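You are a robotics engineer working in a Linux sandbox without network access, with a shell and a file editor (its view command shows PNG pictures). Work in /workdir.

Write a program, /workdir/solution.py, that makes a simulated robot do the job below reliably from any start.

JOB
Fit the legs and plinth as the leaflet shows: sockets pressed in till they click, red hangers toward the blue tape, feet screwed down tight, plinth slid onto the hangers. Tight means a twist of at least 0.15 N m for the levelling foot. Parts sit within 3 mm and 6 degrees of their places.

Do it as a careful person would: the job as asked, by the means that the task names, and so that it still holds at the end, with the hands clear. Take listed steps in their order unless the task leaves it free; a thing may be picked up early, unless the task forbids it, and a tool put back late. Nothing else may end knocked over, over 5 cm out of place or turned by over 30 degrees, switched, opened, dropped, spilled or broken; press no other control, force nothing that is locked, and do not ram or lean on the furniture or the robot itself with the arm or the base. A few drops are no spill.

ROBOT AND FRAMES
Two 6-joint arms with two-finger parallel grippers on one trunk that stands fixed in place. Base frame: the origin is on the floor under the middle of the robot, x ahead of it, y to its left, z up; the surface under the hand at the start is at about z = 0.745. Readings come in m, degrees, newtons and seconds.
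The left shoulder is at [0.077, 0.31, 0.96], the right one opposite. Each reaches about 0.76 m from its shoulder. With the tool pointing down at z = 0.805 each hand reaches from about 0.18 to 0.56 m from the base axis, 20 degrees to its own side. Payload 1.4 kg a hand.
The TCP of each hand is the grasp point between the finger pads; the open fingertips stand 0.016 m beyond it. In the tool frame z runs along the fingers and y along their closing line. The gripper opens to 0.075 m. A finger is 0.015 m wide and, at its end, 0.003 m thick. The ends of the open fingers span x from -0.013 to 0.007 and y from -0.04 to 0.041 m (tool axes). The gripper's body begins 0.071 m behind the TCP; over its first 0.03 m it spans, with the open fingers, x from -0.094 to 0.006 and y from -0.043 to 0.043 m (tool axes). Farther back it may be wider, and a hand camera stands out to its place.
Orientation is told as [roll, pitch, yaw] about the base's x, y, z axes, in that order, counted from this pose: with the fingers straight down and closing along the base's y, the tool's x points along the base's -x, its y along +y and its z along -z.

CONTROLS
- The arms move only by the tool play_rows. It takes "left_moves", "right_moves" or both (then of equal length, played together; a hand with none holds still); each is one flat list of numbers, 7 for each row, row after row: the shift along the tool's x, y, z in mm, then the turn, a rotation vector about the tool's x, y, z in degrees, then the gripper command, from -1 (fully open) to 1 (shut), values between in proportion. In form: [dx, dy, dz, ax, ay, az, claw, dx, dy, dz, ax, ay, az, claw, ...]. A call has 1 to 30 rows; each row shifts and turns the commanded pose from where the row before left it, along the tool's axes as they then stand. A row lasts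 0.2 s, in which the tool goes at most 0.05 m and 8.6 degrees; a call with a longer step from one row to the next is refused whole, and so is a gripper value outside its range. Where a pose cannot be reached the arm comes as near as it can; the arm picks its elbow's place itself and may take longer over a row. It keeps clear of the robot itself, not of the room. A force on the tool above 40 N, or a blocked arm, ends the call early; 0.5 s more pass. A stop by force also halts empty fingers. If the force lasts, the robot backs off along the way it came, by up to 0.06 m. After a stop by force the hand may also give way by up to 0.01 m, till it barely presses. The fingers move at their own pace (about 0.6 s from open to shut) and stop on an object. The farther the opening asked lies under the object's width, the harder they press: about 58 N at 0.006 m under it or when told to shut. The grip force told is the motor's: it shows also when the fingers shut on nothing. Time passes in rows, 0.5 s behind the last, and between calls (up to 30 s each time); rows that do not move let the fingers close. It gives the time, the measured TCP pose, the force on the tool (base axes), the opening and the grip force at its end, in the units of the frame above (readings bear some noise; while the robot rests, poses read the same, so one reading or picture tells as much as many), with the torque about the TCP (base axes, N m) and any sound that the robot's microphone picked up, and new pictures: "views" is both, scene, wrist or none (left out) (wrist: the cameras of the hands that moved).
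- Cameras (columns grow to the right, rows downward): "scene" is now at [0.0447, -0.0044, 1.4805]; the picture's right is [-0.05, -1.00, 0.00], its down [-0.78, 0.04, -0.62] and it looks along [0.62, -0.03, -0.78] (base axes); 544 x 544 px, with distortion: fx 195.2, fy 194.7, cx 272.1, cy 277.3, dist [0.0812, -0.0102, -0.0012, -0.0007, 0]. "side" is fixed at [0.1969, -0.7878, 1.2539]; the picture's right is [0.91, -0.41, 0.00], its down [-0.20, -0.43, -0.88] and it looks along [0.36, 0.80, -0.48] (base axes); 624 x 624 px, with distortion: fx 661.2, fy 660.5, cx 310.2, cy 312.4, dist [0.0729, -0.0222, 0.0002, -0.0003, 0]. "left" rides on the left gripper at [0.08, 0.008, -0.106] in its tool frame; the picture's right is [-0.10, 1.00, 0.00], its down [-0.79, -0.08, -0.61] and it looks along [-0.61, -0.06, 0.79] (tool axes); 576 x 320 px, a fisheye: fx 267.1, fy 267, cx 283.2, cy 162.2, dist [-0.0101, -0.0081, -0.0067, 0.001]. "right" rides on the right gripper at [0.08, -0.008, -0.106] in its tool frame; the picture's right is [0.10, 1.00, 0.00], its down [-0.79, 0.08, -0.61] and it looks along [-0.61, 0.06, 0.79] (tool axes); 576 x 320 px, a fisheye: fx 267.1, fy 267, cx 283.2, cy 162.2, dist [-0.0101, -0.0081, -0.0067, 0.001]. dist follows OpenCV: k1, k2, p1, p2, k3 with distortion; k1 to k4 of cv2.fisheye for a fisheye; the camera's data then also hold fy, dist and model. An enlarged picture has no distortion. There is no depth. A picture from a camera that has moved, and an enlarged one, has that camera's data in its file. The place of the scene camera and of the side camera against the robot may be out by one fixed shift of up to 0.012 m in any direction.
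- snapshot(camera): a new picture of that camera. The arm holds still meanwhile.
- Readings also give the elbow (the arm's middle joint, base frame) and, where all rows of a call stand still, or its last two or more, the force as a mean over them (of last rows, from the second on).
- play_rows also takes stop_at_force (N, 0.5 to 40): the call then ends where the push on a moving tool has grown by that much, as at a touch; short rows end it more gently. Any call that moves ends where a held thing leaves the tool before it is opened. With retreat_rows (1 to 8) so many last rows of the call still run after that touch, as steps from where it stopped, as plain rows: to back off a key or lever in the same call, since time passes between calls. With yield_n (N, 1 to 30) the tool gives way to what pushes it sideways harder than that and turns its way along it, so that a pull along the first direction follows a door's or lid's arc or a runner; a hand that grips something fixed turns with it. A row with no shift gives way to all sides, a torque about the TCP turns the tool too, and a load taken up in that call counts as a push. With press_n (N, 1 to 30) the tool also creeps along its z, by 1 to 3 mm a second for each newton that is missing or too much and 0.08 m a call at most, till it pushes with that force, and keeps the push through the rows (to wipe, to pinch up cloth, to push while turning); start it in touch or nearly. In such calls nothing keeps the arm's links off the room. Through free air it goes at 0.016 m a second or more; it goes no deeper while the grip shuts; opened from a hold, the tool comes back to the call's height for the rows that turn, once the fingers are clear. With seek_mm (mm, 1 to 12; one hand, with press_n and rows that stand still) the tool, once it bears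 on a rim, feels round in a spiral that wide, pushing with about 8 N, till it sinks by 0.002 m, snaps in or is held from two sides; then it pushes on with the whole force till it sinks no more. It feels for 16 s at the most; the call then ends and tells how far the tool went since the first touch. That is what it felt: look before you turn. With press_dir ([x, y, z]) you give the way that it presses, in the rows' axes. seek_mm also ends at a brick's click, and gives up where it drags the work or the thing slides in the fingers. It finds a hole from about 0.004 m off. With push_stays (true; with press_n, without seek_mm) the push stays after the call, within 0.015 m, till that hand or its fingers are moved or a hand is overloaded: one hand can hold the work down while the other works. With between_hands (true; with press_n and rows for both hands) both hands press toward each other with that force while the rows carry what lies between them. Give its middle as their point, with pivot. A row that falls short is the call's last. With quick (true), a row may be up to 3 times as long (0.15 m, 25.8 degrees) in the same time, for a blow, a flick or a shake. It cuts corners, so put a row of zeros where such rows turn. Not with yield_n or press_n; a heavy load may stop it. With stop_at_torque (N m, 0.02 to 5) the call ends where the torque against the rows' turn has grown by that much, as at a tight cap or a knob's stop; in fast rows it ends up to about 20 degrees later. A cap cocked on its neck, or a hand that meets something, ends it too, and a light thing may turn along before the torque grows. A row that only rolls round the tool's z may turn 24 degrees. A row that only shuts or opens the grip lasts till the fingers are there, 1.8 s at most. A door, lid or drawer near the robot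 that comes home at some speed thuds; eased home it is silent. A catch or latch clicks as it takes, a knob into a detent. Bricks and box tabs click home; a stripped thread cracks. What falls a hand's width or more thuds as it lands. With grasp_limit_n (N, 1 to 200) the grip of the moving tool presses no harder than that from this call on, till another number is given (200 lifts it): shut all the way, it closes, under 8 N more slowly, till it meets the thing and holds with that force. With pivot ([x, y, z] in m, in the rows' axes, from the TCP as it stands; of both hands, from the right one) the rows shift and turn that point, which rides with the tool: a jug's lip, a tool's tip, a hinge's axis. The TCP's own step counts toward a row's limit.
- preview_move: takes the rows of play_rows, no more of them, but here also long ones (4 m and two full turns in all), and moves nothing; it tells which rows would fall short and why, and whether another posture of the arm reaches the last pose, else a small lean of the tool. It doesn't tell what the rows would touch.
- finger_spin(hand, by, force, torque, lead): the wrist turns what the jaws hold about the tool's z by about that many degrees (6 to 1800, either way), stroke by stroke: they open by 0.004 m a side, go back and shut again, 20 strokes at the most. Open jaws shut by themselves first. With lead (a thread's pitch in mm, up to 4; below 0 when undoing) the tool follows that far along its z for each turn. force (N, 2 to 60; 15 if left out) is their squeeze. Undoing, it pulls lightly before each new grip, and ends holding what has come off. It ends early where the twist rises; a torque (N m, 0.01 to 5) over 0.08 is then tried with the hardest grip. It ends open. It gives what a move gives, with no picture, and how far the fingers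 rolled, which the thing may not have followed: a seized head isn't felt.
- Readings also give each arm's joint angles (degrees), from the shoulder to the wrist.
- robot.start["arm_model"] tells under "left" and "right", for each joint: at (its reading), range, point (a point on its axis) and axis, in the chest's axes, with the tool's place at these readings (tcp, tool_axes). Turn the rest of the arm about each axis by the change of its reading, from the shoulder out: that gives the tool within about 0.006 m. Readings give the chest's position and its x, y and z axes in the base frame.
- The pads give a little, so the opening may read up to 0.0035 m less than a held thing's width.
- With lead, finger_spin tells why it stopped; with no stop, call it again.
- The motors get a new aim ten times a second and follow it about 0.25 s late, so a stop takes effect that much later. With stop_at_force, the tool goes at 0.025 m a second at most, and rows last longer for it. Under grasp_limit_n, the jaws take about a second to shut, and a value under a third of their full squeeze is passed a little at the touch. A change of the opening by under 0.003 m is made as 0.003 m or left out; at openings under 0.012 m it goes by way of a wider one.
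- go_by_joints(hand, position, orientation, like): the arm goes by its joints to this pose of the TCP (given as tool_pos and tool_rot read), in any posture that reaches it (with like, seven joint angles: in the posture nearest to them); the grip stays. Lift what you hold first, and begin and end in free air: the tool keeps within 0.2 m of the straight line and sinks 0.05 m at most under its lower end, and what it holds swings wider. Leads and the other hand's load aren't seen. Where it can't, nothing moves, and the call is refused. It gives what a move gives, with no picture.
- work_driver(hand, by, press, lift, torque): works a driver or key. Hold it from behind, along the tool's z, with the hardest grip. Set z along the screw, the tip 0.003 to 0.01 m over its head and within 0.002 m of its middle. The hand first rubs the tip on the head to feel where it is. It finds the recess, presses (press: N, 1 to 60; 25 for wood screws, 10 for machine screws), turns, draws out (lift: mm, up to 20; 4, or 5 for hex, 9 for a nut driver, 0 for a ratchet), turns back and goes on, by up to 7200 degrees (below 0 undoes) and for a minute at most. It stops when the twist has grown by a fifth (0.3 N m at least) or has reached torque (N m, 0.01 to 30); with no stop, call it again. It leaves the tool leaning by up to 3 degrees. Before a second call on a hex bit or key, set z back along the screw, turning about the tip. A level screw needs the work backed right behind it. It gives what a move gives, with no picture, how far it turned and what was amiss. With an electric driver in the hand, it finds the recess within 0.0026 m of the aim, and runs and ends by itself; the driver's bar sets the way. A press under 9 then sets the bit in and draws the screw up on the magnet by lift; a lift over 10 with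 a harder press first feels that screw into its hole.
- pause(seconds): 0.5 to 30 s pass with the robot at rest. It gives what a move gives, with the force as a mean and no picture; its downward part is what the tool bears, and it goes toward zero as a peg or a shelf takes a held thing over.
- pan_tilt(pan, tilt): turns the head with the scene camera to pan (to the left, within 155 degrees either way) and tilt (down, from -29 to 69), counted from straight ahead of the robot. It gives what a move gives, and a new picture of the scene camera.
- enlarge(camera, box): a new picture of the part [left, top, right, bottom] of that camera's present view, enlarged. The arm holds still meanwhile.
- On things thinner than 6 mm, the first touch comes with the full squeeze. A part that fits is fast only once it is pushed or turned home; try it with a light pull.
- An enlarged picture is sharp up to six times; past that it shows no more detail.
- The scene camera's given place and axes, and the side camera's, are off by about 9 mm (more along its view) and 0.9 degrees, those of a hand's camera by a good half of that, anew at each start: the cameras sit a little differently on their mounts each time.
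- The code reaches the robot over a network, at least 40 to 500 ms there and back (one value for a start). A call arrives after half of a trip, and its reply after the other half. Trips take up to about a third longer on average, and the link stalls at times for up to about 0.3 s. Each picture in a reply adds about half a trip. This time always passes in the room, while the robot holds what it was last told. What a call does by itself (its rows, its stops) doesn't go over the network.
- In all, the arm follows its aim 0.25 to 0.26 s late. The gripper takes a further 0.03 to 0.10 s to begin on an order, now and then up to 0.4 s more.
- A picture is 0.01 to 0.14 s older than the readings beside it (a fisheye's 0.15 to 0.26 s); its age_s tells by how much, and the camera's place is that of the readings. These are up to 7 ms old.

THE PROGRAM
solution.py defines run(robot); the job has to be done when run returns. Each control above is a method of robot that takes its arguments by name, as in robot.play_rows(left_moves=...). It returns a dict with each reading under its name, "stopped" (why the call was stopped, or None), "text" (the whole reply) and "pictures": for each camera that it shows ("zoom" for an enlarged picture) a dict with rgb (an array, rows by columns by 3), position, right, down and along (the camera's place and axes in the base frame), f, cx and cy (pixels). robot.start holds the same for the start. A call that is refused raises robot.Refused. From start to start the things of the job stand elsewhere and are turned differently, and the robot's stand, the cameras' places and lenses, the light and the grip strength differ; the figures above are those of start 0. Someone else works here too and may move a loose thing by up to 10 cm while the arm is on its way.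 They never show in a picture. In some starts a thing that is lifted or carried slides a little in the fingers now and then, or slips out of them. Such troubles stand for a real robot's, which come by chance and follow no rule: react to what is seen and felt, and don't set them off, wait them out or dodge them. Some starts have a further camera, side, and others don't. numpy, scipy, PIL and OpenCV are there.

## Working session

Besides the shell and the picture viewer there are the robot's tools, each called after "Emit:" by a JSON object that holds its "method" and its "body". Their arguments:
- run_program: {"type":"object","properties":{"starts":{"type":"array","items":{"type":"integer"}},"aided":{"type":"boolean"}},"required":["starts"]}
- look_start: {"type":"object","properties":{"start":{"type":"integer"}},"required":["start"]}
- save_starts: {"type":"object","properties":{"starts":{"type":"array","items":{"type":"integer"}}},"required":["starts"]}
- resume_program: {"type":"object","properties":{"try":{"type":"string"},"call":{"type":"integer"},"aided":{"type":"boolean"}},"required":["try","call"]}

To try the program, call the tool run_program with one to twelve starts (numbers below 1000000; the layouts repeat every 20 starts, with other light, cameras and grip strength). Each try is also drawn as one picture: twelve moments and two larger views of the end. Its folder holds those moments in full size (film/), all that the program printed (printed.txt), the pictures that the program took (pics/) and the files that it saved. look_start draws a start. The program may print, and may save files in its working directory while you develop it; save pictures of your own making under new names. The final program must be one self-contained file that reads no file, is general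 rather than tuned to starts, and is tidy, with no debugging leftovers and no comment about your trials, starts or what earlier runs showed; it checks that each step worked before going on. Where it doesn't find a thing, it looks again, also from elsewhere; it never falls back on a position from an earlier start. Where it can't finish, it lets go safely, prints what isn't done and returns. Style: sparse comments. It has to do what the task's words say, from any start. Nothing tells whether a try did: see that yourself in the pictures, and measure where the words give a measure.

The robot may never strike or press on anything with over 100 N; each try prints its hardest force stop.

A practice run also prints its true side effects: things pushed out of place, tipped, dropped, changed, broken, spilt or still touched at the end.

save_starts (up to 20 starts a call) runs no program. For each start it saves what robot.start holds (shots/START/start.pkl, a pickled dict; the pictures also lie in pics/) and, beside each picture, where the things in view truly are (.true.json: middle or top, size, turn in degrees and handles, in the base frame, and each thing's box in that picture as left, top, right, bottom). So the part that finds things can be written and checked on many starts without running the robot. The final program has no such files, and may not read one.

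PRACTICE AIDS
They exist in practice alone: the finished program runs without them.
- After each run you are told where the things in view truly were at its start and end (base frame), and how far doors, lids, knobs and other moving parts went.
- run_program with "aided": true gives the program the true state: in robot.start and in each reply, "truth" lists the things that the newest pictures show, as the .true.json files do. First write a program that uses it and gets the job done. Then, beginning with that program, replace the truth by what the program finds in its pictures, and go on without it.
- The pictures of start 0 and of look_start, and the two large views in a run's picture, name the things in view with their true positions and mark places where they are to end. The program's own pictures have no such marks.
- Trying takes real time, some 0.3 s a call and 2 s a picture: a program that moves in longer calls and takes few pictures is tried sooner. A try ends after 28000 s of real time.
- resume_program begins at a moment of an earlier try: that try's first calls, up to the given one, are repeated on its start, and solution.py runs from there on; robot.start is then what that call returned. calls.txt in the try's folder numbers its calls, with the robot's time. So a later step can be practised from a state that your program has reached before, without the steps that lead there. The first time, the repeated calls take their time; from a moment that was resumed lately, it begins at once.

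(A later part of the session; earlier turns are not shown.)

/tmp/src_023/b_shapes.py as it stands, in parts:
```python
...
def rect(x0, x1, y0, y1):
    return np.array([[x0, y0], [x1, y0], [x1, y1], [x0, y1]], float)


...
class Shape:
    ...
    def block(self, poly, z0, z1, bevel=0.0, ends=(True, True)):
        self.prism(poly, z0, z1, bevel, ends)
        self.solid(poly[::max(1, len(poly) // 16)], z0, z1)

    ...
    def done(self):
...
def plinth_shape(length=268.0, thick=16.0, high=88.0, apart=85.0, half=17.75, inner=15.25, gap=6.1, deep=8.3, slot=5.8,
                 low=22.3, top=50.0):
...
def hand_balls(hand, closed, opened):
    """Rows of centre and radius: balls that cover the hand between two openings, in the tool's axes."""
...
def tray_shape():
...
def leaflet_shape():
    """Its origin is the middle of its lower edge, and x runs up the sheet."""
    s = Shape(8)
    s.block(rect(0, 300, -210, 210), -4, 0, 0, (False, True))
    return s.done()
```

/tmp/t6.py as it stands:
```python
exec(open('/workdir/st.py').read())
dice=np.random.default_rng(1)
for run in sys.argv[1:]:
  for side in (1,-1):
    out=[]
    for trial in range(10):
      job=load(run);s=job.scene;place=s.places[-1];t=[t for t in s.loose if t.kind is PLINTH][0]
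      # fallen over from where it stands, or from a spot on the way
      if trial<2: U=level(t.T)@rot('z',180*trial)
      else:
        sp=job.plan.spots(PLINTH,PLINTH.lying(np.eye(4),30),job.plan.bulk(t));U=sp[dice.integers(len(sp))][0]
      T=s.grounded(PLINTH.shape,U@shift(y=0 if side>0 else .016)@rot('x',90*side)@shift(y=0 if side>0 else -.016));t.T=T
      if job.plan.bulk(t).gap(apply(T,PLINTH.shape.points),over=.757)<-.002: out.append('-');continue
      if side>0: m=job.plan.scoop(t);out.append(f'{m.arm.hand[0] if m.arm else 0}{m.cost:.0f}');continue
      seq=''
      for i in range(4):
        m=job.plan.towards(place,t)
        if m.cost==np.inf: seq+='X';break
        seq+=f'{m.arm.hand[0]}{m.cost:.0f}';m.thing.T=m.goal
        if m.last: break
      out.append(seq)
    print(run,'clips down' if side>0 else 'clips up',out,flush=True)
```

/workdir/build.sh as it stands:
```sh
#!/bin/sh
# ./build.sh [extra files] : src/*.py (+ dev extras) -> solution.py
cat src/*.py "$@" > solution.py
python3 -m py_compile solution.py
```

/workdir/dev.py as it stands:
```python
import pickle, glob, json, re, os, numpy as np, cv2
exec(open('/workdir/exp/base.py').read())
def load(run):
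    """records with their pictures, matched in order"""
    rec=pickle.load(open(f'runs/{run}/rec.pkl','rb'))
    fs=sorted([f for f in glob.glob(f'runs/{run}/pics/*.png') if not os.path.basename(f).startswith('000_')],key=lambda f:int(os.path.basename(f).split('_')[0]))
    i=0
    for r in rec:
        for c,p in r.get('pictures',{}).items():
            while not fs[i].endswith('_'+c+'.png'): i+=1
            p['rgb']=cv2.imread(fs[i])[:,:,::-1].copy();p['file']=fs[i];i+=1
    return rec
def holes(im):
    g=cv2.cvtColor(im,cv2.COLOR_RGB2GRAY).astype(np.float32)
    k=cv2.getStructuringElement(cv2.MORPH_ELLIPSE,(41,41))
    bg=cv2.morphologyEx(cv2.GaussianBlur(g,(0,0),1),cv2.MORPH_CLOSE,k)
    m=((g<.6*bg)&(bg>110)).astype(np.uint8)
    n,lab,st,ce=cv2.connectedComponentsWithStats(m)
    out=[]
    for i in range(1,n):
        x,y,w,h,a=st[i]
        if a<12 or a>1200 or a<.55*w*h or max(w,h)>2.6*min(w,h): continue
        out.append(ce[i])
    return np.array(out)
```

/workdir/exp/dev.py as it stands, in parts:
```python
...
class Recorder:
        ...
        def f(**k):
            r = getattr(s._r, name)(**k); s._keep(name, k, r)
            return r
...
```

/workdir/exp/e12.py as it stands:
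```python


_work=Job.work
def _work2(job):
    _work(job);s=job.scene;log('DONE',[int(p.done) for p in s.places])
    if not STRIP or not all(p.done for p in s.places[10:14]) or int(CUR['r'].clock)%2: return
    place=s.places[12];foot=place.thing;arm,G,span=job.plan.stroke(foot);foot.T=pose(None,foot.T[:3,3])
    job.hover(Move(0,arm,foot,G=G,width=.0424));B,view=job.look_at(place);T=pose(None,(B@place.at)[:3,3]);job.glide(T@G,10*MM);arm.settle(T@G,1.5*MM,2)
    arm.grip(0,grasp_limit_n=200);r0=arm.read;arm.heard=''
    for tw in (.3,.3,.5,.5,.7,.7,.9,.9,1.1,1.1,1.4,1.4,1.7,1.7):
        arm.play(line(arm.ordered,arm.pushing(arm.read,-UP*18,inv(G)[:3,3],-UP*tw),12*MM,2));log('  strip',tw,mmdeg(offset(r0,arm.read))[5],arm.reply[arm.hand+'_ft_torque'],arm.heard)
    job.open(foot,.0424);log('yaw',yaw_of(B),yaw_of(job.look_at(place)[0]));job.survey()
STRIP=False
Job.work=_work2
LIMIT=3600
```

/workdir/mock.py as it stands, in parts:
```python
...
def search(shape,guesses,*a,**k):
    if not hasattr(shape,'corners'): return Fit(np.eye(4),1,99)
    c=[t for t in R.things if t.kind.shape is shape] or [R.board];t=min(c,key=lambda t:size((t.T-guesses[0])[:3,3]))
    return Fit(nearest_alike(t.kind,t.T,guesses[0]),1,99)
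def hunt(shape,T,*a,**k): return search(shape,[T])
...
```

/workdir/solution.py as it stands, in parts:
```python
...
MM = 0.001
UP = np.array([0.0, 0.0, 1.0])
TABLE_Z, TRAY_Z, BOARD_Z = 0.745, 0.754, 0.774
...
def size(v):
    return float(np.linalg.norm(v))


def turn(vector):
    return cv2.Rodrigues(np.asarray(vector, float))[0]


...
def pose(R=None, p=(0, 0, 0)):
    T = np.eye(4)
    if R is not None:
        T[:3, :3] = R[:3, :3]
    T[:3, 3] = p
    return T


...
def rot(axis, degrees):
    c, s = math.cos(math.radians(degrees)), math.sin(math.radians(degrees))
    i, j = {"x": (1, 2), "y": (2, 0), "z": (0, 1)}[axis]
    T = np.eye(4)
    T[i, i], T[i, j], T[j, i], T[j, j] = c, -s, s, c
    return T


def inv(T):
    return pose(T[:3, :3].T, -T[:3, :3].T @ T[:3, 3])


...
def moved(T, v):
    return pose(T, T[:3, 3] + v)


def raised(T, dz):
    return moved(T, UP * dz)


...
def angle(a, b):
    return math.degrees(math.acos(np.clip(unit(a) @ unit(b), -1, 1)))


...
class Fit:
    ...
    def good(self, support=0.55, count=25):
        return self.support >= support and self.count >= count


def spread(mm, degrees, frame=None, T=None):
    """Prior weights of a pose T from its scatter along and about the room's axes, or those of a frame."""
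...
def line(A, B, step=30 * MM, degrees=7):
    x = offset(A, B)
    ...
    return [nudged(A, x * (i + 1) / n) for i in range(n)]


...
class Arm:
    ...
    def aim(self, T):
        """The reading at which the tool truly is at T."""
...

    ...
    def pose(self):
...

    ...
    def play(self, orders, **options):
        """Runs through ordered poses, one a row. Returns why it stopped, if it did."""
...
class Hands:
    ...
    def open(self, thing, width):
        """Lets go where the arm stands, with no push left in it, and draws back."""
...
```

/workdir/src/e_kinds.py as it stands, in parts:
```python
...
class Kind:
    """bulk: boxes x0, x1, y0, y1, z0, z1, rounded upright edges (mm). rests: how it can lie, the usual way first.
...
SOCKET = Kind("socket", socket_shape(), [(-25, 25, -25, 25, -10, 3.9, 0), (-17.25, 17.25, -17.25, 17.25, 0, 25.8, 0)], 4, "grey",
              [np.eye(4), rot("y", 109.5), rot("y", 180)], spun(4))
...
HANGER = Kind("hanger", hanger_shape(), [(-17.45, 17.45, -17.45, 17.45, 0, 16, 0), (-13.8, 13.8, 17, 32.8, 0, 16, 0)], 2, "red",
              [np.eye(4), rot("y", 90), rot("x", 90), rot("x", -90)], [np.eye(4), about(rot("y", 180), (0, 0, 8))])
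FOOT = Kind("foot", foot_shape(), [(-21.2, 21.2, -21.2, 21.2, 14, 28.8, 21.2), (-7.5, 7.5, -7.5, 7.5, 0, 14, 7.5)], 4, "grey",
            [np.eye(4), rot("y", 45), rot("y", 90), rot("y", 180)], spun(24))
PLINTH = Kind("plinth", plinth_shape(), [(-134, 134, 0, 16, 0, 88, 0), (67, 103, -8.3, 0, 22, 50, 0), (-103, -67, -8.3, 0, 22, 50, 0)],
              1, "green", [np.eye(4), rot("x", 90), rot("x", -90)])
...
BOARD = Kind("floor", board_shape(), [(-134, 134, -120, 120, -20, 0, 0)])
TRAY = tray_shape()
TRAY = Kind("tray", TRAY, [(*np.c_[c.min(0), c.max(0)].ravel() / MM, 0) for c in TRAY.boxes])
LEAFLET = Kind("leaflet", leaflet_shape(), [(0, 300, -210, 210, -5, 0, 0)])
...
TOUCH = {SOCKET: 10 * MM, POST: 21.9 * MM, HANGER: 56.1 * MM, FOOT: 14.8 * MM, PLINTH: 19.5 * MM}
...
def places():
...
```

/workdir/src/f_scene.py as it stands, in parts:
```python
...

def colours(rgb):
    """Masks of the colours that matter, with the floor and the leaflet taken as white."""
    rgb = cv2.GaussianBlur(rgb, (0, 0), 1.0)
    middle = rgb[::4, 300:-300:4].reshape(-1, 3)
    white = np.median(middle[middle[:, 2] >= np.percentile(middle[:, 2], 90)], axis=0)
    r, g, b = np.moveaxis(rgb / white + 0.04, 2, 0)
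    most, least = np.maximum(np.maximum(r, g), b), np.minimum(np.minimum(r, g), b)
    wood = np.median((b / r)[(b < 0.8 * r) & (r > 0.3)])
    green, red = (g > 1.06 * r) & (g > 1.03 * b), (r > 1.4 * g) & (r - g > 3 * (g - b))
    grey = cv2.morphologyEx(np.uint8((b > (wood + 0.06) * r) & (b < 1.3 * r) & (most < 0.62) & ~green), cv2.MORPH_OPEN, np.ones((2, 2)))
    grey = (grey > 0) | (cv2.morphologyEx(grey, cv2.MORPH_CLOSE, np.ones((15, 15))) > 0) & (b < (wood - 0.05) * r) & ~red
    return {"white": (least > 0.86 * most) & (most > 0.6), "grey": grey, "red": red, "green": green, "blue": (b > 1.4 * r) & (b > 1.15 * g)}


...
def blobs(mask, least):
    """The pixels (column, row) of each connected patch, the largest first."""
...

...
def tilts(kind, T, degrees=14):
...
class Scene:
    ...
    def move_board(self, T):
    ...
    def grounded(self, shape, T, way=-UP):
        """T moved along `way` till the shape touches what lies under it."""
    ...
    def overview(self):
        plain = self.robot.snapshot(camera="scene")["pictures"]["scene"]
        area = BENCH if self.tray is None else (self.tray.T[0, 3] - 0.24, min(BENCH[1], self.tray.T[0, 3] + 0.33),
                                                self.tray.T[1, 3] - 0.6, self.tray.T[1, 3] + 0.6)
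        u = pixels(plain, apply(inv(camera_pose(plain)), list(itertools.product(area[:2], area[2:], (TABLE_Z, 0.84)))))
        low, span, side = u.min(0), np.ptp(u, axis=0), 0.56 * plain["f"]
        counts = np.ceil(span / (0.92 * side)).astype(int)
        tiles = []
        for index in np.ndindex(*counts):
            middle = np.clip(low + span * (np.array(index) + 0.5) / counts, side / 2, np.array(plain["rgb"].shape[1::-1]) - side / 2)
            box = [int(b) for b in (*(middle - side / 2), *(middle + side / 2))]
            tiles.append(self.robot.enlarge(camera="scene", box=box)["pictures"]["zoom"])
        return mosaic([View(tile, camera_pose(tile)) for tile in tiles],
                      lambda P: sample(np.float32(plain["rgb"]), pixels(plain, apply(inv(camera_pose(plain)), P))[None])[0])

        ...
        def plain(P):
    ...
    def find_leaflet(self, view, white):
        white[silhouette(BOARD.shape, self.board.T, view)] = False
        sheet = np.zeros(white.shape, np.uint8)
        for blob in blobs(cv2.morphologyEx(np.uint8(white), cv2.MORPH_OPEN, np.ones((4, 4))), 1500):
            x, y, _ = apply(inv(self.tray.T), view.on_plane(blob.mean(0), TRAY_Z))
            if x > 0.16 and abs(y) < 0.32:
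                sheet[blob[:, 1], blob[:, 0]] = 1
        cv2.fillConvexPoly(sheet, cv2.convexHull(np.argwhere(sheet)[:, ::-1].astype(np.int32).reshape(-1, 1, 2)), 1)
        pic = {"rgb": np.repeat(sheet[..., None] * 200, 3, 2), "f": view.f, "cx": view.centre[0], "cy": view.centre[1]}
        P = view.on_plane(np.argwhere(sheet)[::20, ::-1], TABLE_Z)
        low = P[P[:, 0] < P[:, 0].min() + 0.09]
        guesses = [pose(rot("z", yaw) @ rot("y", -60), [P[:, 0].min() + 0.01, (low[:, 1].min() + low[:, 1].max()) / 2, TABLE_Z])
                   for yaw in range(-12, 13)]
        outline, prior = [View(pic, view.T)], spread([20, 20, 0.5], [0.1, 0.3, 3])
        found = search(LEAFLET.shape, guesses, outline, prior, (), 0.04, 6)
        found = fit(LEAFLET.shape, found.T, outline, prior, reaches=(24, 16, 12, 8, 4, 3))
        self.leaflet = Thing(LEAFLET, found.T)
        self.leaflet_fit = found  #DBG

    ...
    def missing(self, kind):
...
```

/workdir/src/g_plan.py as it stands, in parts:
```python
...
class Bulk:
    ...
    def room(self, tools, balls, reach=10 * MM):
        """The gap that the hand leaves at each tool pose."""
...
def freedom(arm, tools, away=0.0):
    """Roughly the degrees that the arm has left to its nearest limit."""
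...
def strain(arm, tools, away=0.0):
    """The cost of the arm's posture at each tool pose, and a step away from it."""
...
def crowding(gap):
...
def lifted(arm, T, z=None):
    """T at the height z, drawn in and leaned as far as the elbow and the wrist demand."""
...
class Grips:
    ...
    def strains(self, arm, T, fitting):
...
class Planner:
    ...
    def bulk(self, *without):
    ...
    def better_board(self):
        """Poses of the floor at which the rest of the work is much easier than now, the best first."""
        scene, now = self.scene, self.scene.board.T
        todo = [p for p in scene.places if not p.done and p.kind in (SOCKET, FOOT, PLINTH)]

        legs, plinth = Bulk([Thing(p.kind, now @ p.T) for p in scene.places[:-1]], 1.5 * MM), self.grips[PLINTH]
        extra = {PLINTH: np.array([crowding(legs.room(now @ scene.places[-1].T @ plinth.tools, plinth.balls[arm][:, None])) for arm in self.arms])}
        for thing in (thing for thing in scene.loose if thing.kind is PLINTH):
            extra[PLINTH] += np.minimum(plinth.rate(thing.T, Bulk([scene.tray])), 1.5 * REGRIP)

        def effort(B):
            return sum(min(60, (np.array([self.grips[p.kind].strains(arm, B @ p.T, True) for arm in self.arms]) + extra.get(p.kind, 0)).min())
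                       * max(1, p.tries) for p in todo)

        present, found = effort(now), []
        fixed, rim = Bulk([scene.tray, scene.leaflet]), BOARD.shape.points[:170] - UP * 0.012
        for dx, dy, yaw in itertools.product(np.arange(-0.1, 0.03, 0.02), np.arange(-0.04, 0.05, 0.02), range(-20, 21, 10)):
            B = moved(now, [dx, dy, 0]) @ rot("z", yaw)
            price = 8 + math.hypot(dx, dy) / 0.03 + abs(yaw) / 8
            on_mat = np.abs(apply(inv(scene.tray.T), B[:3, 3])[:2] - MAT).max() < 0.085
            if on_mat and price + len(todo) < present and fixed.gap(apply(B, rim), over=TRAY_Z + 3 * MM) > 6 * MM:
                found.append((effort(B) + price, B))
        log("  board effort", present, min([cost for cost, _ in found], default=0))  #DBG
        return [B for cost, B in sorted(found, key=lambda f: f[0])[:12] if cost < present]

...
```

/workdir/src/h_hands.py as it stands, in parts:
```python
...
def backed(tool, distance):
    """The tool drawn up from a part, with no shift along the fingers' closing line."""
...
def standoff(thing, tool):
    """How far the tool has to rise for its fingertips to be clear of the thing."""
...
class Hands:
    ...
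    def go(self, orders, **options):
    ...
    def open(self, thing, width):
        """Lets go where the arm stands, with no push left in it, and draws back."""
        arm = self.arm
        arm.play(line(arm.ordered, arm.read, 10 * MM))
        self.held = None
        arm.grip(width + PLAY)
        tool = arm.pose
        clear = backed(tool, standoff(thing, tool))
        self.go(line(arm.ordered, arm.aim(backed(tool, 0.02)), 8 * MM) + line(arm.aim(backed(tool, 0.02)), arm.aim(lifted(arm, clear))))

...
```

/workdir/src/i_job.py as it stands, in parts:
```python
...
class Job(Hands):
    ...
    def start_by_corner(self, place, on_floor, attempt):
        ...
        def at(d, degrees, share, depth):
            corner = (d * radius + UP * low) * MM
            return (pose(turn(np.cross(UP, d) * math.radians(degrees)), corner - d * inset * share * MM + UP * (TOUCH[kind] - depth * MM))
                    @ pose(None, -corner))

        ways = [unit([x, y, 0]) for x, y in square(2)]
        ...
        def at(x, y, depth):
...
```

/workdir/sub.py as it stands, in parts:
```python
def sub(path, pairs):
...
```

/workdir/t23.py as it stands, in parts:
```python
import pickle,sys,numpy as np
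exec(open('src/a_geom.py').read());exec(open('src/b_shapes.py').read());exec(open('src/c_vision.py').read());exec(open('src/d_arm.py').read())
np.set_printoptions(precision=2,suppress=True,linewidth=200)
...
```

```bash
cd /workdir; sed -i "s/out.append(f'{m.arm.hand\[0\]}{m.cost:.0f}');continue/out.append(f'{m.arm.hand[0] if m.arm else 0}{m.cost:.0f}');continue/" /tmp/t6.py; timeout 500 python3 /tmp/t6.py 020_start106 020_start119 020_start128 2>&1 | tail -8; timeout 200 python3 mock.py 4 7 2>&1 | tail -6
```

```text
020_start106 clips down ['-', 'r11', 'linf', '0inf', '-', '-', 'r19', 'r10', '-', '-']
020_start106 clips up ['r52r4', 'l49l1', 'l49l1', 'r52r4', 'r93r52r4', 'r52r4', '-', 'r91r52r4', '-', '-']
020_start119 clips down ['-', 'r16', '0inf', '-', 'linf', 'linf', 'linf', '-', '-', '-']
020_start119 clips up ['r49r1', 'r50r1', 'r88r49r1', '-', 'r50r1', 'r49r1', '-', '-', '-', 'r50r1']
020_start128 clips down ['-', 'linf', 'l7', '0inf', 'linf', 'linf', 'linf', 'l11', '-', 'linf']
020_start128 clips up ['r53r3', 'r50r3', 'r50r3', 'l65r18r3', 'r50r3', '-', '-', '-', 'l65r18r3', 'l92r52r3']
4 35s sim 1347 calls 834 pics 237 done 15: Lso1 Lso1 Lso6 Lso7 Lpo3 Lpo8 Lpo0 Lpo1 Lha14 Rha~9 Lha2 Rfo~18 Lfo4 Rfo5 Rfo6 Rfo1 Rpl~15 Lpl8
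7 35s sim 1375 calls 833 pics 233 done 15: Lso1 Lso1 Lso1 Lso~8 Lso1 Lpo1 Lpo0 Lpo0 Lpo~34 Lpo0 Rha~12 Lha3 Lha10 Rfo5 Lfo8 Rfo1 Rfo~28 Lfo12 Rpl~13 Lpl6
```

```bash
cd /workdir; cat > final.sh <<'EOF'
#!/bin/sh
# src/*.py without the #DBG lines -> solution.py
cat src/*.py | grep -v '#DBG$' > solution.py
python3 -m py_compile solution.py
EOF
chmod +x final.sh; ./final.sh; wc solution.py; python3 -m pyflakes solution.py 2>&1 | head; awk 'length>130{c++} length>140{d++} length>120{e++} END{print e,c,d}' solution.py; awk 'length>132{print FILENAME":"FNR": "length}' src/*.py | while read l; do f=${l%%:*}; r=${l#*:}; n=${r%%:*}; sed -n ${n}p $f | grep -v '#DBG$' | sed "s|^|$f:$n:|"; done
cat > /tmp/unused.py <<'EOF'
import ast,re,collections
src=open('/workdir/solution.py').read();t=ast.parse(src)
words=collections.Counter(re.findall(r'[A-Za-z_]\w*',src))
for n in ast.walk(t):
    if isinstance(n,(ast.FunctionDef,ast.ClassDef)) and words[n.name]<2: print('unused def',n.name)
    if isinstance(n,ast.FunctionDef):
        st={x.id for x in ast.walk(n) if isinstance(x,ast.Name) and isinstance(x.ctx,ast.Store)}|{a.arg for a in n.args.args}
        ld={x.id for x in ast.walk(n) if isinstance(x,ast.Name) and isinstance(x.ctx,ast.Load)}
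        if st-ld-{'_','self'}: print('unused local',n.name,st-ld-{'_','self'})
st={x.attr for x in ast.walk(t) if isinstance(x,ast.Attribute) and isinstance(x.ctx,ast.Store)};ld={x.attr for x in ast.walk(t) if isinstance(x,ast.Attribute) and isinstance(x.ctx,ast.Load)}
print('attrs never read',st-ld)
g={x.id for n in t.body if isinstance(n,ast.Assign) for x in ast.walk(n) if isinstance(x,ast.Name) and isinstance(x.ctx,ast.Store)}
print('globals once',[k for k in g if words[k]<2])
import builtins
names={x.id for x in ast.walk(t) if isinstance(x,ast.Name) and isinstance(x.ctx,ast.Load)}
defd={x.id for x in ast.walk(t) if isinstance(x,ast.Name) and isinstance(x.ctx,ast.Store)}|{n.name for n in ast.walk(t) if isinstance(n,(ast.FunctionDef,ast.ClassDef,ast.ExceptHandler))}|{a.arg for a in ast.walk(t) if isinstance(a,ast.arg)}|{(a.asname or a.name) for n in ast.walk(t) if isinstance(n,(ast.Import,ast.ImportFrom)) for a in n.names}
print('undefined',names-defd-set(dir(builtins)))
EOF
python3 /tmp/unused.py
```

```text
  2338  15487 119224 solution.py
python3.13: No module named pyflakes
91 31 8
src/e_kinds.py:41:PLINTH = Kind("plinth", plinth_shape(), [(-134, 134, 0, 16, 0, 88, 0), (67, 103, -8.3, 0, 22, 50, 0), (-103, -67, -8.3, 0, 22, 50, 0)],
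src/e_kinds.py:48:TRUNK = Kind("trunk", None, [(-200, 168, -600, 600, 0, 875, 0), (-6, 138, 231, 375, 0, 1020, 72), (-6, 138, -375, -231, 0, 1020, 72)])
src/f_scene.py:11:    """Views from one spot joined into one that looks straight down, 1 mm to a pixel, in the colours that `tint` gives for points."""
src/f_scene.py:41:    grey = cv2.morphologyEx(np.uint8((b > (wood + 0.06) * r) & (b < 1.3 * r) & (most < 0.62) & ~green), cv2.MORPH_OPEN, np.ones((2, 2)))
src/f_scene.py:43:    return {"white": (least > 0.86 * most) & (most > 0.6), "grey": grey, "red": red, "green": green, "blue": (b > 1.4 * r) & (b > 1.15 * g)}
src/f_scene.py:179:            middle = np.clip(low + span * (np.array(index) + 0.5) / counts, side / 2, np.array(plain["rgb"].shape[1::-1]) - side / 2)
src/f_scene.py:225:        self.move_board(moved(found.T, (view.T[:3, 3] - found.T[:3, 3]) * (BOARD_Z - found.T[2, 3]) / (view.T[2, 3] - found.T[2, 3])))
src/f_scene.py:311:        mask = cv2.morphologyEx(np.uint8(self.masks[kind.colour] & free), cv2.MORPH_OPEN, np.ones((3, 3) if kind is HANGER else (9, 9)))
src/f_scene.py:364:                if self.missing(kind) and f.count > 24 and merit > least and all(size(t.middle - thing.middle) > 15 * MM for t in self.loose):
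src/g_plan.py:8:# Where the pads meet each part (mm), the yaw of their closing line, the width there (mm), a cost and, if not all will do, the tilts.
src/g_plan.py:168:            grips.dislike = amount * (self.dice.random((arms, 1, 1)) + self.dice.random((arms, tools, 1)) + self.dice.random((arms, 1, spins)))
src/g_plan.py:305:        extra = {PLINTH: np.array([crowding(legs.room(now @ scene.places[-1].T @ plinth.tools, plinth.balls[arm][:, None])) for arm in self.arms])}
src/g_plan.py:310:            return sum(min(60, (np.array([self.grips[p.kind].strains(arm, B @ p.T, True) for arm in self.arms]) + extra.get(p.kind, 0)).min())
src/h_hands.py:88:        for i, (yaw, lean, dx, dy) in enumerate(((35, 20, -0.05, 0.06), (-85, 15, -0.05, 0), (-25, 38, 0.03, -0.03), (-30, 5, -0.08, 0.05))):
src/h_hands.py:133:            found = max(found, search(kind.shape, guesses, [view], prior, blockers, 22 * MM, 12), key=lambda f: f.support * f.good())
src/h_hands.py:253:        self.go(line(arm.ordered, arm.aim(backed(tool, 0.02)), 8 * MM) + line(arm.aim(backed(tool, 0.02)), arm.aim(lifted(arm, clear))))
src/i_job.py:43:        found = hunt(kind.shape, raised(seat, place.height * 0.7), view, spread([1.2, 1.2, 2.5 + 0.4 * place.height / MM], 2), blockers)
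src/i_job.py:66:            if min(freedom(arm, seated), freedom(arm, seated, UP * TOUCH[kind])) < 0 or room < -5 * MM or angle(seated[:3, 2], -UP) > 72:
src/i_job.py:117:            return (pose(turn(np.cross(UP, d) * math.radians(degrees)), corner - d * inset * share * MM + UP * (TOUCH[kind] - depth * MM))
src/i_job.py:122:        cost = strain(self.arm, tools) + crowding(self.plan.bulk(self.held).room(tools, hand_balls(self.arm.hand, *[self.arm.width] * 2)) + 2 * MM)
src/i_job.py:128:        rows = [bear(seat @ at(d, tilt, 1, depth), down * t, corner) for depth, t in ((-2, 0), (0, 0.2), (1.5, 0.6), (2, 1), (2, 1))]
src/i_job.py:132:        rows += [bear(seat @ at(d, 0, 0, 2 + i * 0.4) @ rot("z", 1.2 * math.sin(i * 1.3)), down - UP + side * (1 - i / 14), corner * (1 - i / 14))
src/i_job.py:163:        rows += [bear(seat @ at(0, -1.5, depth), against - UP * force, middle) for depth, force in ((-1, 0.5), (1, 1.5), (3, 2.5), (4, 3), (5, 3))]
src/i_job.py:190:        self.go([bear(raised(seat, z) @ rot("z", spin * math.sin(i * 1.3)) @ rot("xy"[i // 4 % 2], 0.6 * math.sin(i * 1.57)), -UP * force)
src/i_job.py:434:                    arm.play(line(arm.ordered, arm.aim(self.scene.grounded(self.held.kind.shape, arm.pose @ self.H) @ inv(self.H)), 8 * MM),
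attrs never read set()
globals once []
undefined set()
```

```bash
cd /workdir; cat > /tmp/p2.py <<'EOF'
from sub import *
sub('src/e_kinds.py',[
('''PLINTH = Kind("plinth", plinth_shape(), [(-134, 134, 0, 16, 0, 88, 0), (67, 103, -8.3, 0, 22, 50, 0), (-103, -67, -8.3, 0, 22, 50, 0)],
              1, "green", [np.eye(4), rot("x", 90), rot("x", -90)])''',
'''PLINTH = Kind("plinth", plinth_shape(),
              [(-134, 134, 0, 16, 0, 88, 0), (67, 103, -8.3, 0, 22, 50, 0), (-103, -67, -8.3, 0, 22, 50, 0)], 1, "green",
              [np.eye(4), rot("x", 90), rot("x", -90)])'''),
('''TRUNK = Kind("trunk", None, [(-200, 168, -600, 600, 0, 875, 0), (-6, 138, 231, 375, 0, 1020, 72), (-6, 138, -375, -231, 0, 1020, 72)])''',
'''TRUNK = Kind("trunk", None,
             [(-200, 168, -600, 600, 0, 875, 0), (-6, 138, 231, 375, 0, 1020, 72), (-6, 138, -375, -231, 0, 1020, 72)])'''),
('''TRAY = tray_shape()
TRAY = Kind("tray", TRAY, [(*np.c_[c.min(0), c.max(0)].ravel() / MM, 0) for c in TRAY.boxes])''',
'''TRAY = Kind("tray", tray_shape(), [(*np.c_[c.min(0), c.max(0)].ravel() / MM, 0) for c in tray_shape().boxes])'''),
])
sub('src/f_scene.py',[
('''"""Views from one spot joined into one that looks straight down, 1 mm to a pixel, in the colours that `tint` gives for points."""''',
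 '''"""Views from one spot joined into one that looks straight down, 1 mm to a pixel, in the colours of `tint`."""'''),
('''    grey = cv2.morphologyEx(np.uint8((b > (wood + 0.06) * r) & (b < 1.3 * r) & (most < 0.62) & ~green), cv2.MORPH_OPEN, np.ones((2, 2)))
    grey = (grey > 0) | (cv2.morphologyEx(grey, cv2.MORPH_CLOSE, np.ones((15, 15))) > 0) & (b < (wood - 0.05) * r) & ~red
    return {"white": (least > 0.86 * most) & (most > 0.6), "grey": grey, "red": red, "green": green, "blue": (b > 1.4 * r) & (b > 1.15 * g)}
''','''    white, blue = (least > 0.86 * most) & (most > 0.6), (b > 1.4 * r) & (b > 1.15 * g)
    grey = without_specks((b > (wood + 0.06) * r) & (b < 1.3 * r) & (most < 0.62) & ~green, 2)
    brass = (cv2.morphologyEx(grey, cv2.MORPH_CLOSE, np.ones((15, 15))) > 0) & (b < (wood - 0.05) * r) & ~red
    return {"white": white, "grey": (grey > 0) | brass, "red": red, "green": green, "blue": blue}
'''),
('''def colours(rgb):''','''def without_specks(mask, width):
    return cv2.morphologyEx(np.uint8(mask), cv2.MORPH_OPEN, np.ones((width, width)))


def colours(rgb):'''),
('''    white = np.median(middle[middle[:, 2] >= np.percentile(middle[:, 2], 90)], axis=0)
    r, g, b = np.moveaxis(rgb / white + 0.04, 2, 0)''','''    paper = np.median(middle[middle[:, 2] >= np.percentile(middle[:, 2], 90)], axis=0)
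    r, g, b = np.moveaxis(rgb / paper + 0.04, 2, 0)'''),
('''blobs(cv2.morphologyEx(np.uint8(white), cv2.MORPH_OPEN, np.ones((4, 4))), 1500)''','''blobs(without_specks(white, 4), 1500)'''),
('''        mask = cv2.morphologyEx(np.uint8(self.masks[kind.colour] & free), cv2.MORPH_OPEN, np.ones((3, 3) if kind is HANGER else (9, 9)))''',
 '''        mask = without_specks(self.masks[kind.colour] & free, 3 if kind is HANGER else 9)'''),
('''        tiles = []
        for index in np.ndindex(*counts):
            middle = np.clip(low + span * (np.array(index) + 0.5) / counts, side / 2, np.array(plain["rgb"].shape[1::-1]) - side / 2)''',
'''        tiles, limit = [], np.array(plain["rgb"].shape[1::-1])
        for index in np.ndindex(*counts):
            middle = np.clip(low + span * (np.array(index) + 0.5) / counts, side / 2, limit - side / 2)'''),
('''        self.move_board(moved(found.T, (view.T[:3, 3] - found.T[:3, 3]) * (BOARD_Z - found.T[2, 3]) / (view.T[2, 3] - found.T[2, 3])))''',
'''        ray = view.T[:3, 3] - found.T[:3, 3]
        self.move_board(moved(found.T, ray * (BOARD_Z - found.T[2, 3]) / ray[2]))'''),
('''                if self.missing(kind) and f.count > 24 and merit > least and all(size(t.middle - thing.middle) > 15 * MM for t in self.loose):''',
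'''                apart = all(size(other.middle - thing.middle) > 15 * MM for other in self.loose)
                if self.missing(kind) and f.count > 24 and merit > least and apart:'''),
])
sub('src/g_plan.py',[
('''# Where the pads meet each part (mm), the yaw of their closing line, the width there (mm), a cost and, if not all will do, the tilts.''',
'''# Where the pads meet each part (mm), the yaw of their closing line, the width there (mm), a cost
# and, if not all will do, the tilts.'''),
('''            grips.dislike = amount * (self.dice.random((arms, 1, 1)) + self.dice.random((arms, tools, 1)) + self.dice.random((arms, 1, spins)))''',
'''            grips.dislike = amount * sum(self.dice.random((arms, *shape)) for shape in ((1, 1), (tools, 1), (1, spins)))'''),
('''        todo = [p for p in scene.places if not p.done and p.kind in (SOCKET, FOOT, PLINTH)]

''','''        todo = [p for p in scene.places if not p.done and p.kind in (SOCKET, FOOT, PLINTH)]
'''),
('''        extra = {PLINTH: np.array([crowding(legs.room(now @ scene.places[-1].T @ plinth.tools, plinth.balls[arm][:, None])) for arm in self.arms])}
''','''        seated = now @ scene.places[-1].T @ plinth.tools
        extra = {PLINTH: np.array([crowding(legs.room(seated, plinth.balls[arm][:, None])) for arm in self.arms])}
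'''),
('''            return sum(min(60, (np.array([self.grips[p.kind].strains(arm, B @ p.T, True) for arm in self.arms]) + extra.get(p.kind, 0)).min())
                       * max(1, p.tries) for p in todo)
''','''            strains = [np.array([self.grips[p.kind].strains(arm, B @ p.T, True) for arm in self.arms]) for p in todo]
            return sum(min(60, (cost + extra.get(p.kind, 0)).min()) * max(1, p.tries) for p, cost in zip(todo, strains))
'''),
])
sub('src/h_hands.py',[
('''        for i, (yaw, lean, dx, dy) in enumerate(((35, 20, -0.05, 0.06), (-85, 15, -0.05, 0), (-25, 38, 0.03, -0.03), (-30, 5, -0.08, 0.05))):
            changes = np.array(list(itertools.product((0, 0.04, 0.08), (0, -15, 15, 30), (0, -10, 10, 20), (0, -15, 15, -30, 30))))
''','''        sights = ((35, 20, -0.05, 0.06), (-85, 15, -0.05, 0), (-25, 38, 0.03, -0.03), (-30, 5, -0.08, 0.05))
        changes = np.array(list(itertools.product((0, 0.04, 0.08), (0, -15, 15, 30), (0, -10, 10, 20), (0, -15, 15, -30, 30))))
        for i, (yaw, lean, dx, dy) in enumerate(sights):
'''),
('''            found = max(found, search(kind.shape, guesses, [view], prior, blockers, 22 * MM, 12), key=lambda f: f.support * f.good())''',
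'''            seen = search(kind.shape, guesses, [view], prior, blockers, 22 * MM, 12)
            found = max(found, seen, key=lambda f: f.support * f.good())'''),
('''        clear = backed(tool, standoff(thing, tool))
        self.go(line(arm.ordered, arm.aim(backed(tool, 0.02)), 8 * MM) + line(arm.aim(backed(tool, 0.02)), arm.aim(lifted(arm, clear))))''',
'''        off, clear = arm.aim(backed(tool, 0.02)), arm.aim(lifted(arm, backed(tool, standoff(thing, tool))))
        self.go(line(arm.ordered, off, 8 * MM) + line(off, clear))'''),
])
sub('src/i_job.py',[
('''        found = hunt(kind.shape, raised(seat, place.height * 0.7), view, spread([1.2, 1.2, 2.5 + 0.4 * place.height / MM], 2), blockers)''',
'''        prior = spread([1.2, 1.2, 2.5 + 0.4 * place.height / MM], 2)
        found = hunt(kind.shape, raised(seat, place.height * 0.7), view, prior, blockers)'''),
('''            if min(freedom(arm, seated), freedom(arm, seated, UP * TOUCH[kind])) < 0 or room < -5 * MM or angle(seated[:3, 2], -UP) > 72:''',
'''            free = min(freedom(arm, seated), freedom(arm, seated, UP * TOUCH[kind]))
            if free < 0 or room < -5 * MM or angle(seated[:3, 2], -UP) > 72:'''),
('''            corner = (d * radius + UP * low) * MM
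            return (pose(turn(np.cross(UP, d) * math.radians(degrees)), corner - d * inset * share * MM + UP * (TOUCH[kind] - depth * MM))
                    @ pose(None, -corner))
''','''            corner, R = (d * radius + UP * low) * MM, turn(np.cross(UP, d) * math.radians(degrees))
            return pose(R, corner - d * inset * share * MM + UP * (TOUCH[kind] - depth * MM)) @ pose(None, -corner)
'''),
('''        cost = strain(self.arm, tools) + crowding(self.plan.bulk(self.held).room(tools, hand_balls(self.arm.hand, *[self.arm.width] * 2)) + 2 * MM)''',
'''        room = self.plan.bulk(self.held).room(tools, hand_balls(self.arm.hand, self.arm.width, self.arm.width))
        cost = strain(self.arm, tools) + crowding(room + 2 * MM)'''),
('''        rows = [bear(seat @ at(d, tilt, 1, depth), down * t, corner) for depth, t in ((-2, 0), (0, 0.2), (1.5, 0.6), (2, 1), (2, 1))]''',
'''        rows = [bear(seat @ at(d, tilt, 1, depth), down * t, corner)
                for depth, t in ((-2, 0), (0, 0.2), (1.5, 0.6), (2, 1), (2, 1))]'''),
('''        rows += [bear(seat @ at(d, 0, 0, 2 + i * 0.4) @ rot("z", 1.2 * math.sin(i * 1.3)), down - UP + side * (1 - i / 14), corner * (1 - i / 14))
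                 for i in range(15)]''',
'''        rows += [bear(seat @ at(d, 0, 0, 2 + i * 0.4) @ rot("z", 1.2 * math.sin(i * 1.3)), down - UP + side * t, corner * t)
                 for i, t in enumerate(np.linspace(1, 0, 15))]'''),
('''        rows += [bear(seat @ at(0, -1.5, depth), against - UP * force, middle) for depth, force in ((-1, 0.5), (1, 1.5), (3, 2.5), (4, 3), (5, 3))]''',
'''        rows += [bear(seat @ at(0, -1.5, depth), against - UP * force, middle)
                 for depth, force in ((-1, 0.5), (1, 1.5), (3, 2.5), (4, 3), (5, 3))]'''),
('''        self.go([bear(raised(seat, z) @ rot("z", spin * math.sin(i * 1.3)) @ rot("xy"[i // 4 % 2], 0.6 * math.sin(i * 1.57)), -UP * force)
                 for i, z in enumerate(heights)] + [bear(seat, -UP * force)])''',
'''        wriggled = [raised(seat, z) @ rot("z", spin * math.sin(i * 1.3)) @ rot("xy"[i // 4 % 2], 0.6 * math.sin(i * 1.57))
                    for i, z in enumerate(heights)]
        self.go([bear(T, -UP * force) for T in wriggled + [seat]])'''),
('''                    arm.play(line(arm.ordered, arm.aim(self.scene.grounded(self.held.kind.shape, arm.pose @ self.H) @ inv(self.H)), 8 * MM),
                             stop_at_force=8)''',
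'''                    below = self.scene.grounded(self.held.kind.shape, arm.pose @ self.H)
                    arm.play(line(arm.ordered, arm.aim(below @ inv(self.H)), 8 * MM), stop_at_force=8)'''),
])
sub('src/b_shapes.py',[('''    s.block(rect(0, 300, -210, 210), -4, 0, 0, (False, True))
    return s.done()
''','''    s.block(rect(0, 300, -210, 210), -4, 0, 0, (False, True))
    return s.done()


''')])
EOF
python3 /tmp/p2.py && ./final.sh && python3 /tmp/unused.py; awk 'length>132' solution.py; grep -n -B3 '^# ------' solution.py | head -60; ./build.sh exp/dev.py exp/e12.py; (timeout 250 python3 mock.py 5 15 2>&1 | tail -3) & (cat all20.sh; timeout 500 sh all20.sh 2>&1 | tail -22 | cut -c1-170); wait
```

```text
attrs never read set()
globals once []
undefined set()
17-    """A step did not work."""
18-
19-
20:# ---------------------------------------------------------------- poses
--
98-    return pose(rot("z", yaw_of(T)), T[:3, 3])
99-
100-
101:# ---------------------------------------------------------------- shapes (given in mm)
--
307-    return s.done()
308-
309-
310:# ---------------------------------------------------------------- fitting shapes to pictures
--
552-    return (np.reshape(points, (-1, 1, 3)) + np.r_[np.eye(3), -np.eye(3)] * margin).reshape(-1, 3)
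553-
554-
555:# ---------------------------------------------------------------- the arms
--
725-        self.play([self.ordered] * 3, **options)
726-
727-
728:# ---------------------------------------------------------------- the kinds of things
--
824-    return sockets + posts + hangers + feet + [Place(PLINTH, (0, 85.35), 0)]
825-
826-
827:# ---------------------------------------------------------------- what is where on the bench
--
1196-        return kind.number - sum(thing.kind is kind for thing in self.things)
1197-
1198-
1199:# ---------------------------------------------------------------- choosing grips and ways
--
1579-        return best[1:]
1580-
1581-
1582:# ---------------------------------------------------------------- looking, taking and putting down
--
1883-        self.put_down(best[1] if best[0] < np.inf else self.scene.grounded(kind.shape, arm.pose @ self.H))
1884-
1885-
1886:# ---------------------------------------------------------------- the job
(python3 t20.py 0 1 2 3 4 5 6 7 8 9 > /tmp/o1 2>&1 &  python3 t20.py 10 11 12 13 14 15 16 17 18 19 > /tmp/o2 2>&1; wait); cat /tmp/o1 /tmp/o2 | sed 's/array//g' | cut -c1-330
5 68s sim 1437 calls 860 pics 247 done 15: Lso1 Lso1 Lpo~0 Lfo~2 DRAG left [-80.  40.   0.   0.   0.   0.] Lso1 Lso5 Lpo2 Lpo0 Lpo0 Lpo~25 Lpo12 Lha10 Rha~13 Lha2 Lfo4 Lfo1 Rfo2 Rfo~21 Lfo0 Rpl~18 Lpl11
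15 40s sim 1297 calls 787 pics 227 done 15: Lso0 Lso0 Lso2 Lso~12 Lso1 Lpo0 Lpo1 Lpo0 Lpo0 Rha7 Rha~8 Rha1 Lfo6 Rfo3 Rfo3 Rfo3 Rpl0
0 | 19s board 1.00 tray 0.72 leaf 1.00 med 2.3
1 | 42s board 1.00 tray 0.81 leaf 1.00 med 2.3
2 | 37s board 1.00 tray 0.73 leaf 1.00 med 2.0
3 | 30s board 1.00 tray 0.69 leaf 0.97 med 2.3 | post e2 tilt 1/0 ('any way', ([0.91, 0.65])) | socket e8 tilt 18/12 ('any way', ([0.8 , 0.75]))
4 | 24s board 1.00 tray 0.70 leaf 0.71 med 3.3 | plinth e7 tilt 3/0 ('any way', ([0.81, 0.71]))
5 | 47s board 0.99 tray 0.77 leaf 0.93 med 2.3 | plinth e3 tilt 2/0 ('any way', ([0.86, 0.64])) | socket e4 tilt 9/0 ('as usual', ([0.84, 0.79]))
6 | 44s board 0.99 tray 0.79 leaf 0.95 med 2.5 | post e3 tilt 1/0 ('any way', ([0.84, 0.7 ])) | plinth e4 tilt 2/0 ('any way', ([0.87, 0.64])) | socket e6 tilt 8/0 ('as u
7 | 10s board 1.00 tray 0.78 leaf 1.00 med 4.3 | hanger e4 tilt 16/0 ('as usual', ([0.91, 0.87])) | plinth e8 tilt 1/0 ('as usual', ([0.99, 0.95])) | socket e6 tilt 8/0 (
8 | 32s board 1.00 tray 0.73 leaf 1.00 med 2.3 | socket e6 tilt 16/15 ('any way', ([0.78, 0.68]))
9 | 28s board 1.00 tray 0.73 leaf 1.00 med 2.5 | hanger e4 tilt 10/0 ('as usual', ([0.91, 0.83]))
10 | 19s board 1.00 tray 0.76 leaf 1.00 med 2.9
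11 | 30s board 1.00 tray 0.72 leaf 0.98 med 2.6 | post e15 tilt 88/89 ('lying', ([0.98, 0.87])) | post e8 tilt 128/36 ('any way', ([0.89, 0.8 ])) | socket e8 tilt 9/0 ('a
12 | 40s board 1.00 tray 0.78 leaf 1.00 med 4.3 | plinth e8 tilt 1/0 ('as usual', ([0.99, 0.95]))
13 | 20s board 0.99 tray 0.76 leaf 1.00 med 3.0 | socket e9 tilt 8/0 ('as usual', ([0.81, 0.77])) | socket e9 tilt 17/15 ('as usual', ([0.81, 0.76]))
14 | 16s board 1.00 tray 0.80 leaf 0.94 med 3.4 | plinth e9 tilt 1/0 ('as usual', ([0.98, 0.95])) | foot e3 tilt 36/45 ('as usual', ([0.81, 0.78])) | foot e8 tilt 3/1 ('a
15 | 12s board 1.00 tray 0.69 leaf 0.99 med 2.1
16 | 19s board 1.00 tray 0.71 leaf 1.00 med 2.0 | post e8 tilt 92/90 ('lying', ([0.97, 0.92])) | hanger e3 tilt 9/0 ('as usual', ([0.9 , 0.82]))
17 | 19s board 1.00 tray 0.74 leaf 1.00 med 2.9
18 | 11s board 1.00 tray 0.71 leaf 1.00 med 2.4 | socket e6 tilt 9/0 ('as usual', ([0.89, 0.83]))
19 | 20s board 1.00 tray 0.74 leaf 0.97 med 2.7 | socket e17 tilt 84/15 ('any way', ([0.79, 0.73]))
```

```bash
cd /workdir; ./build.sh exp/dev.py exp/e12.py; rm -rf /tmp/src_024; cp -r src /tmp/src_024
```

```text
(no output)
```

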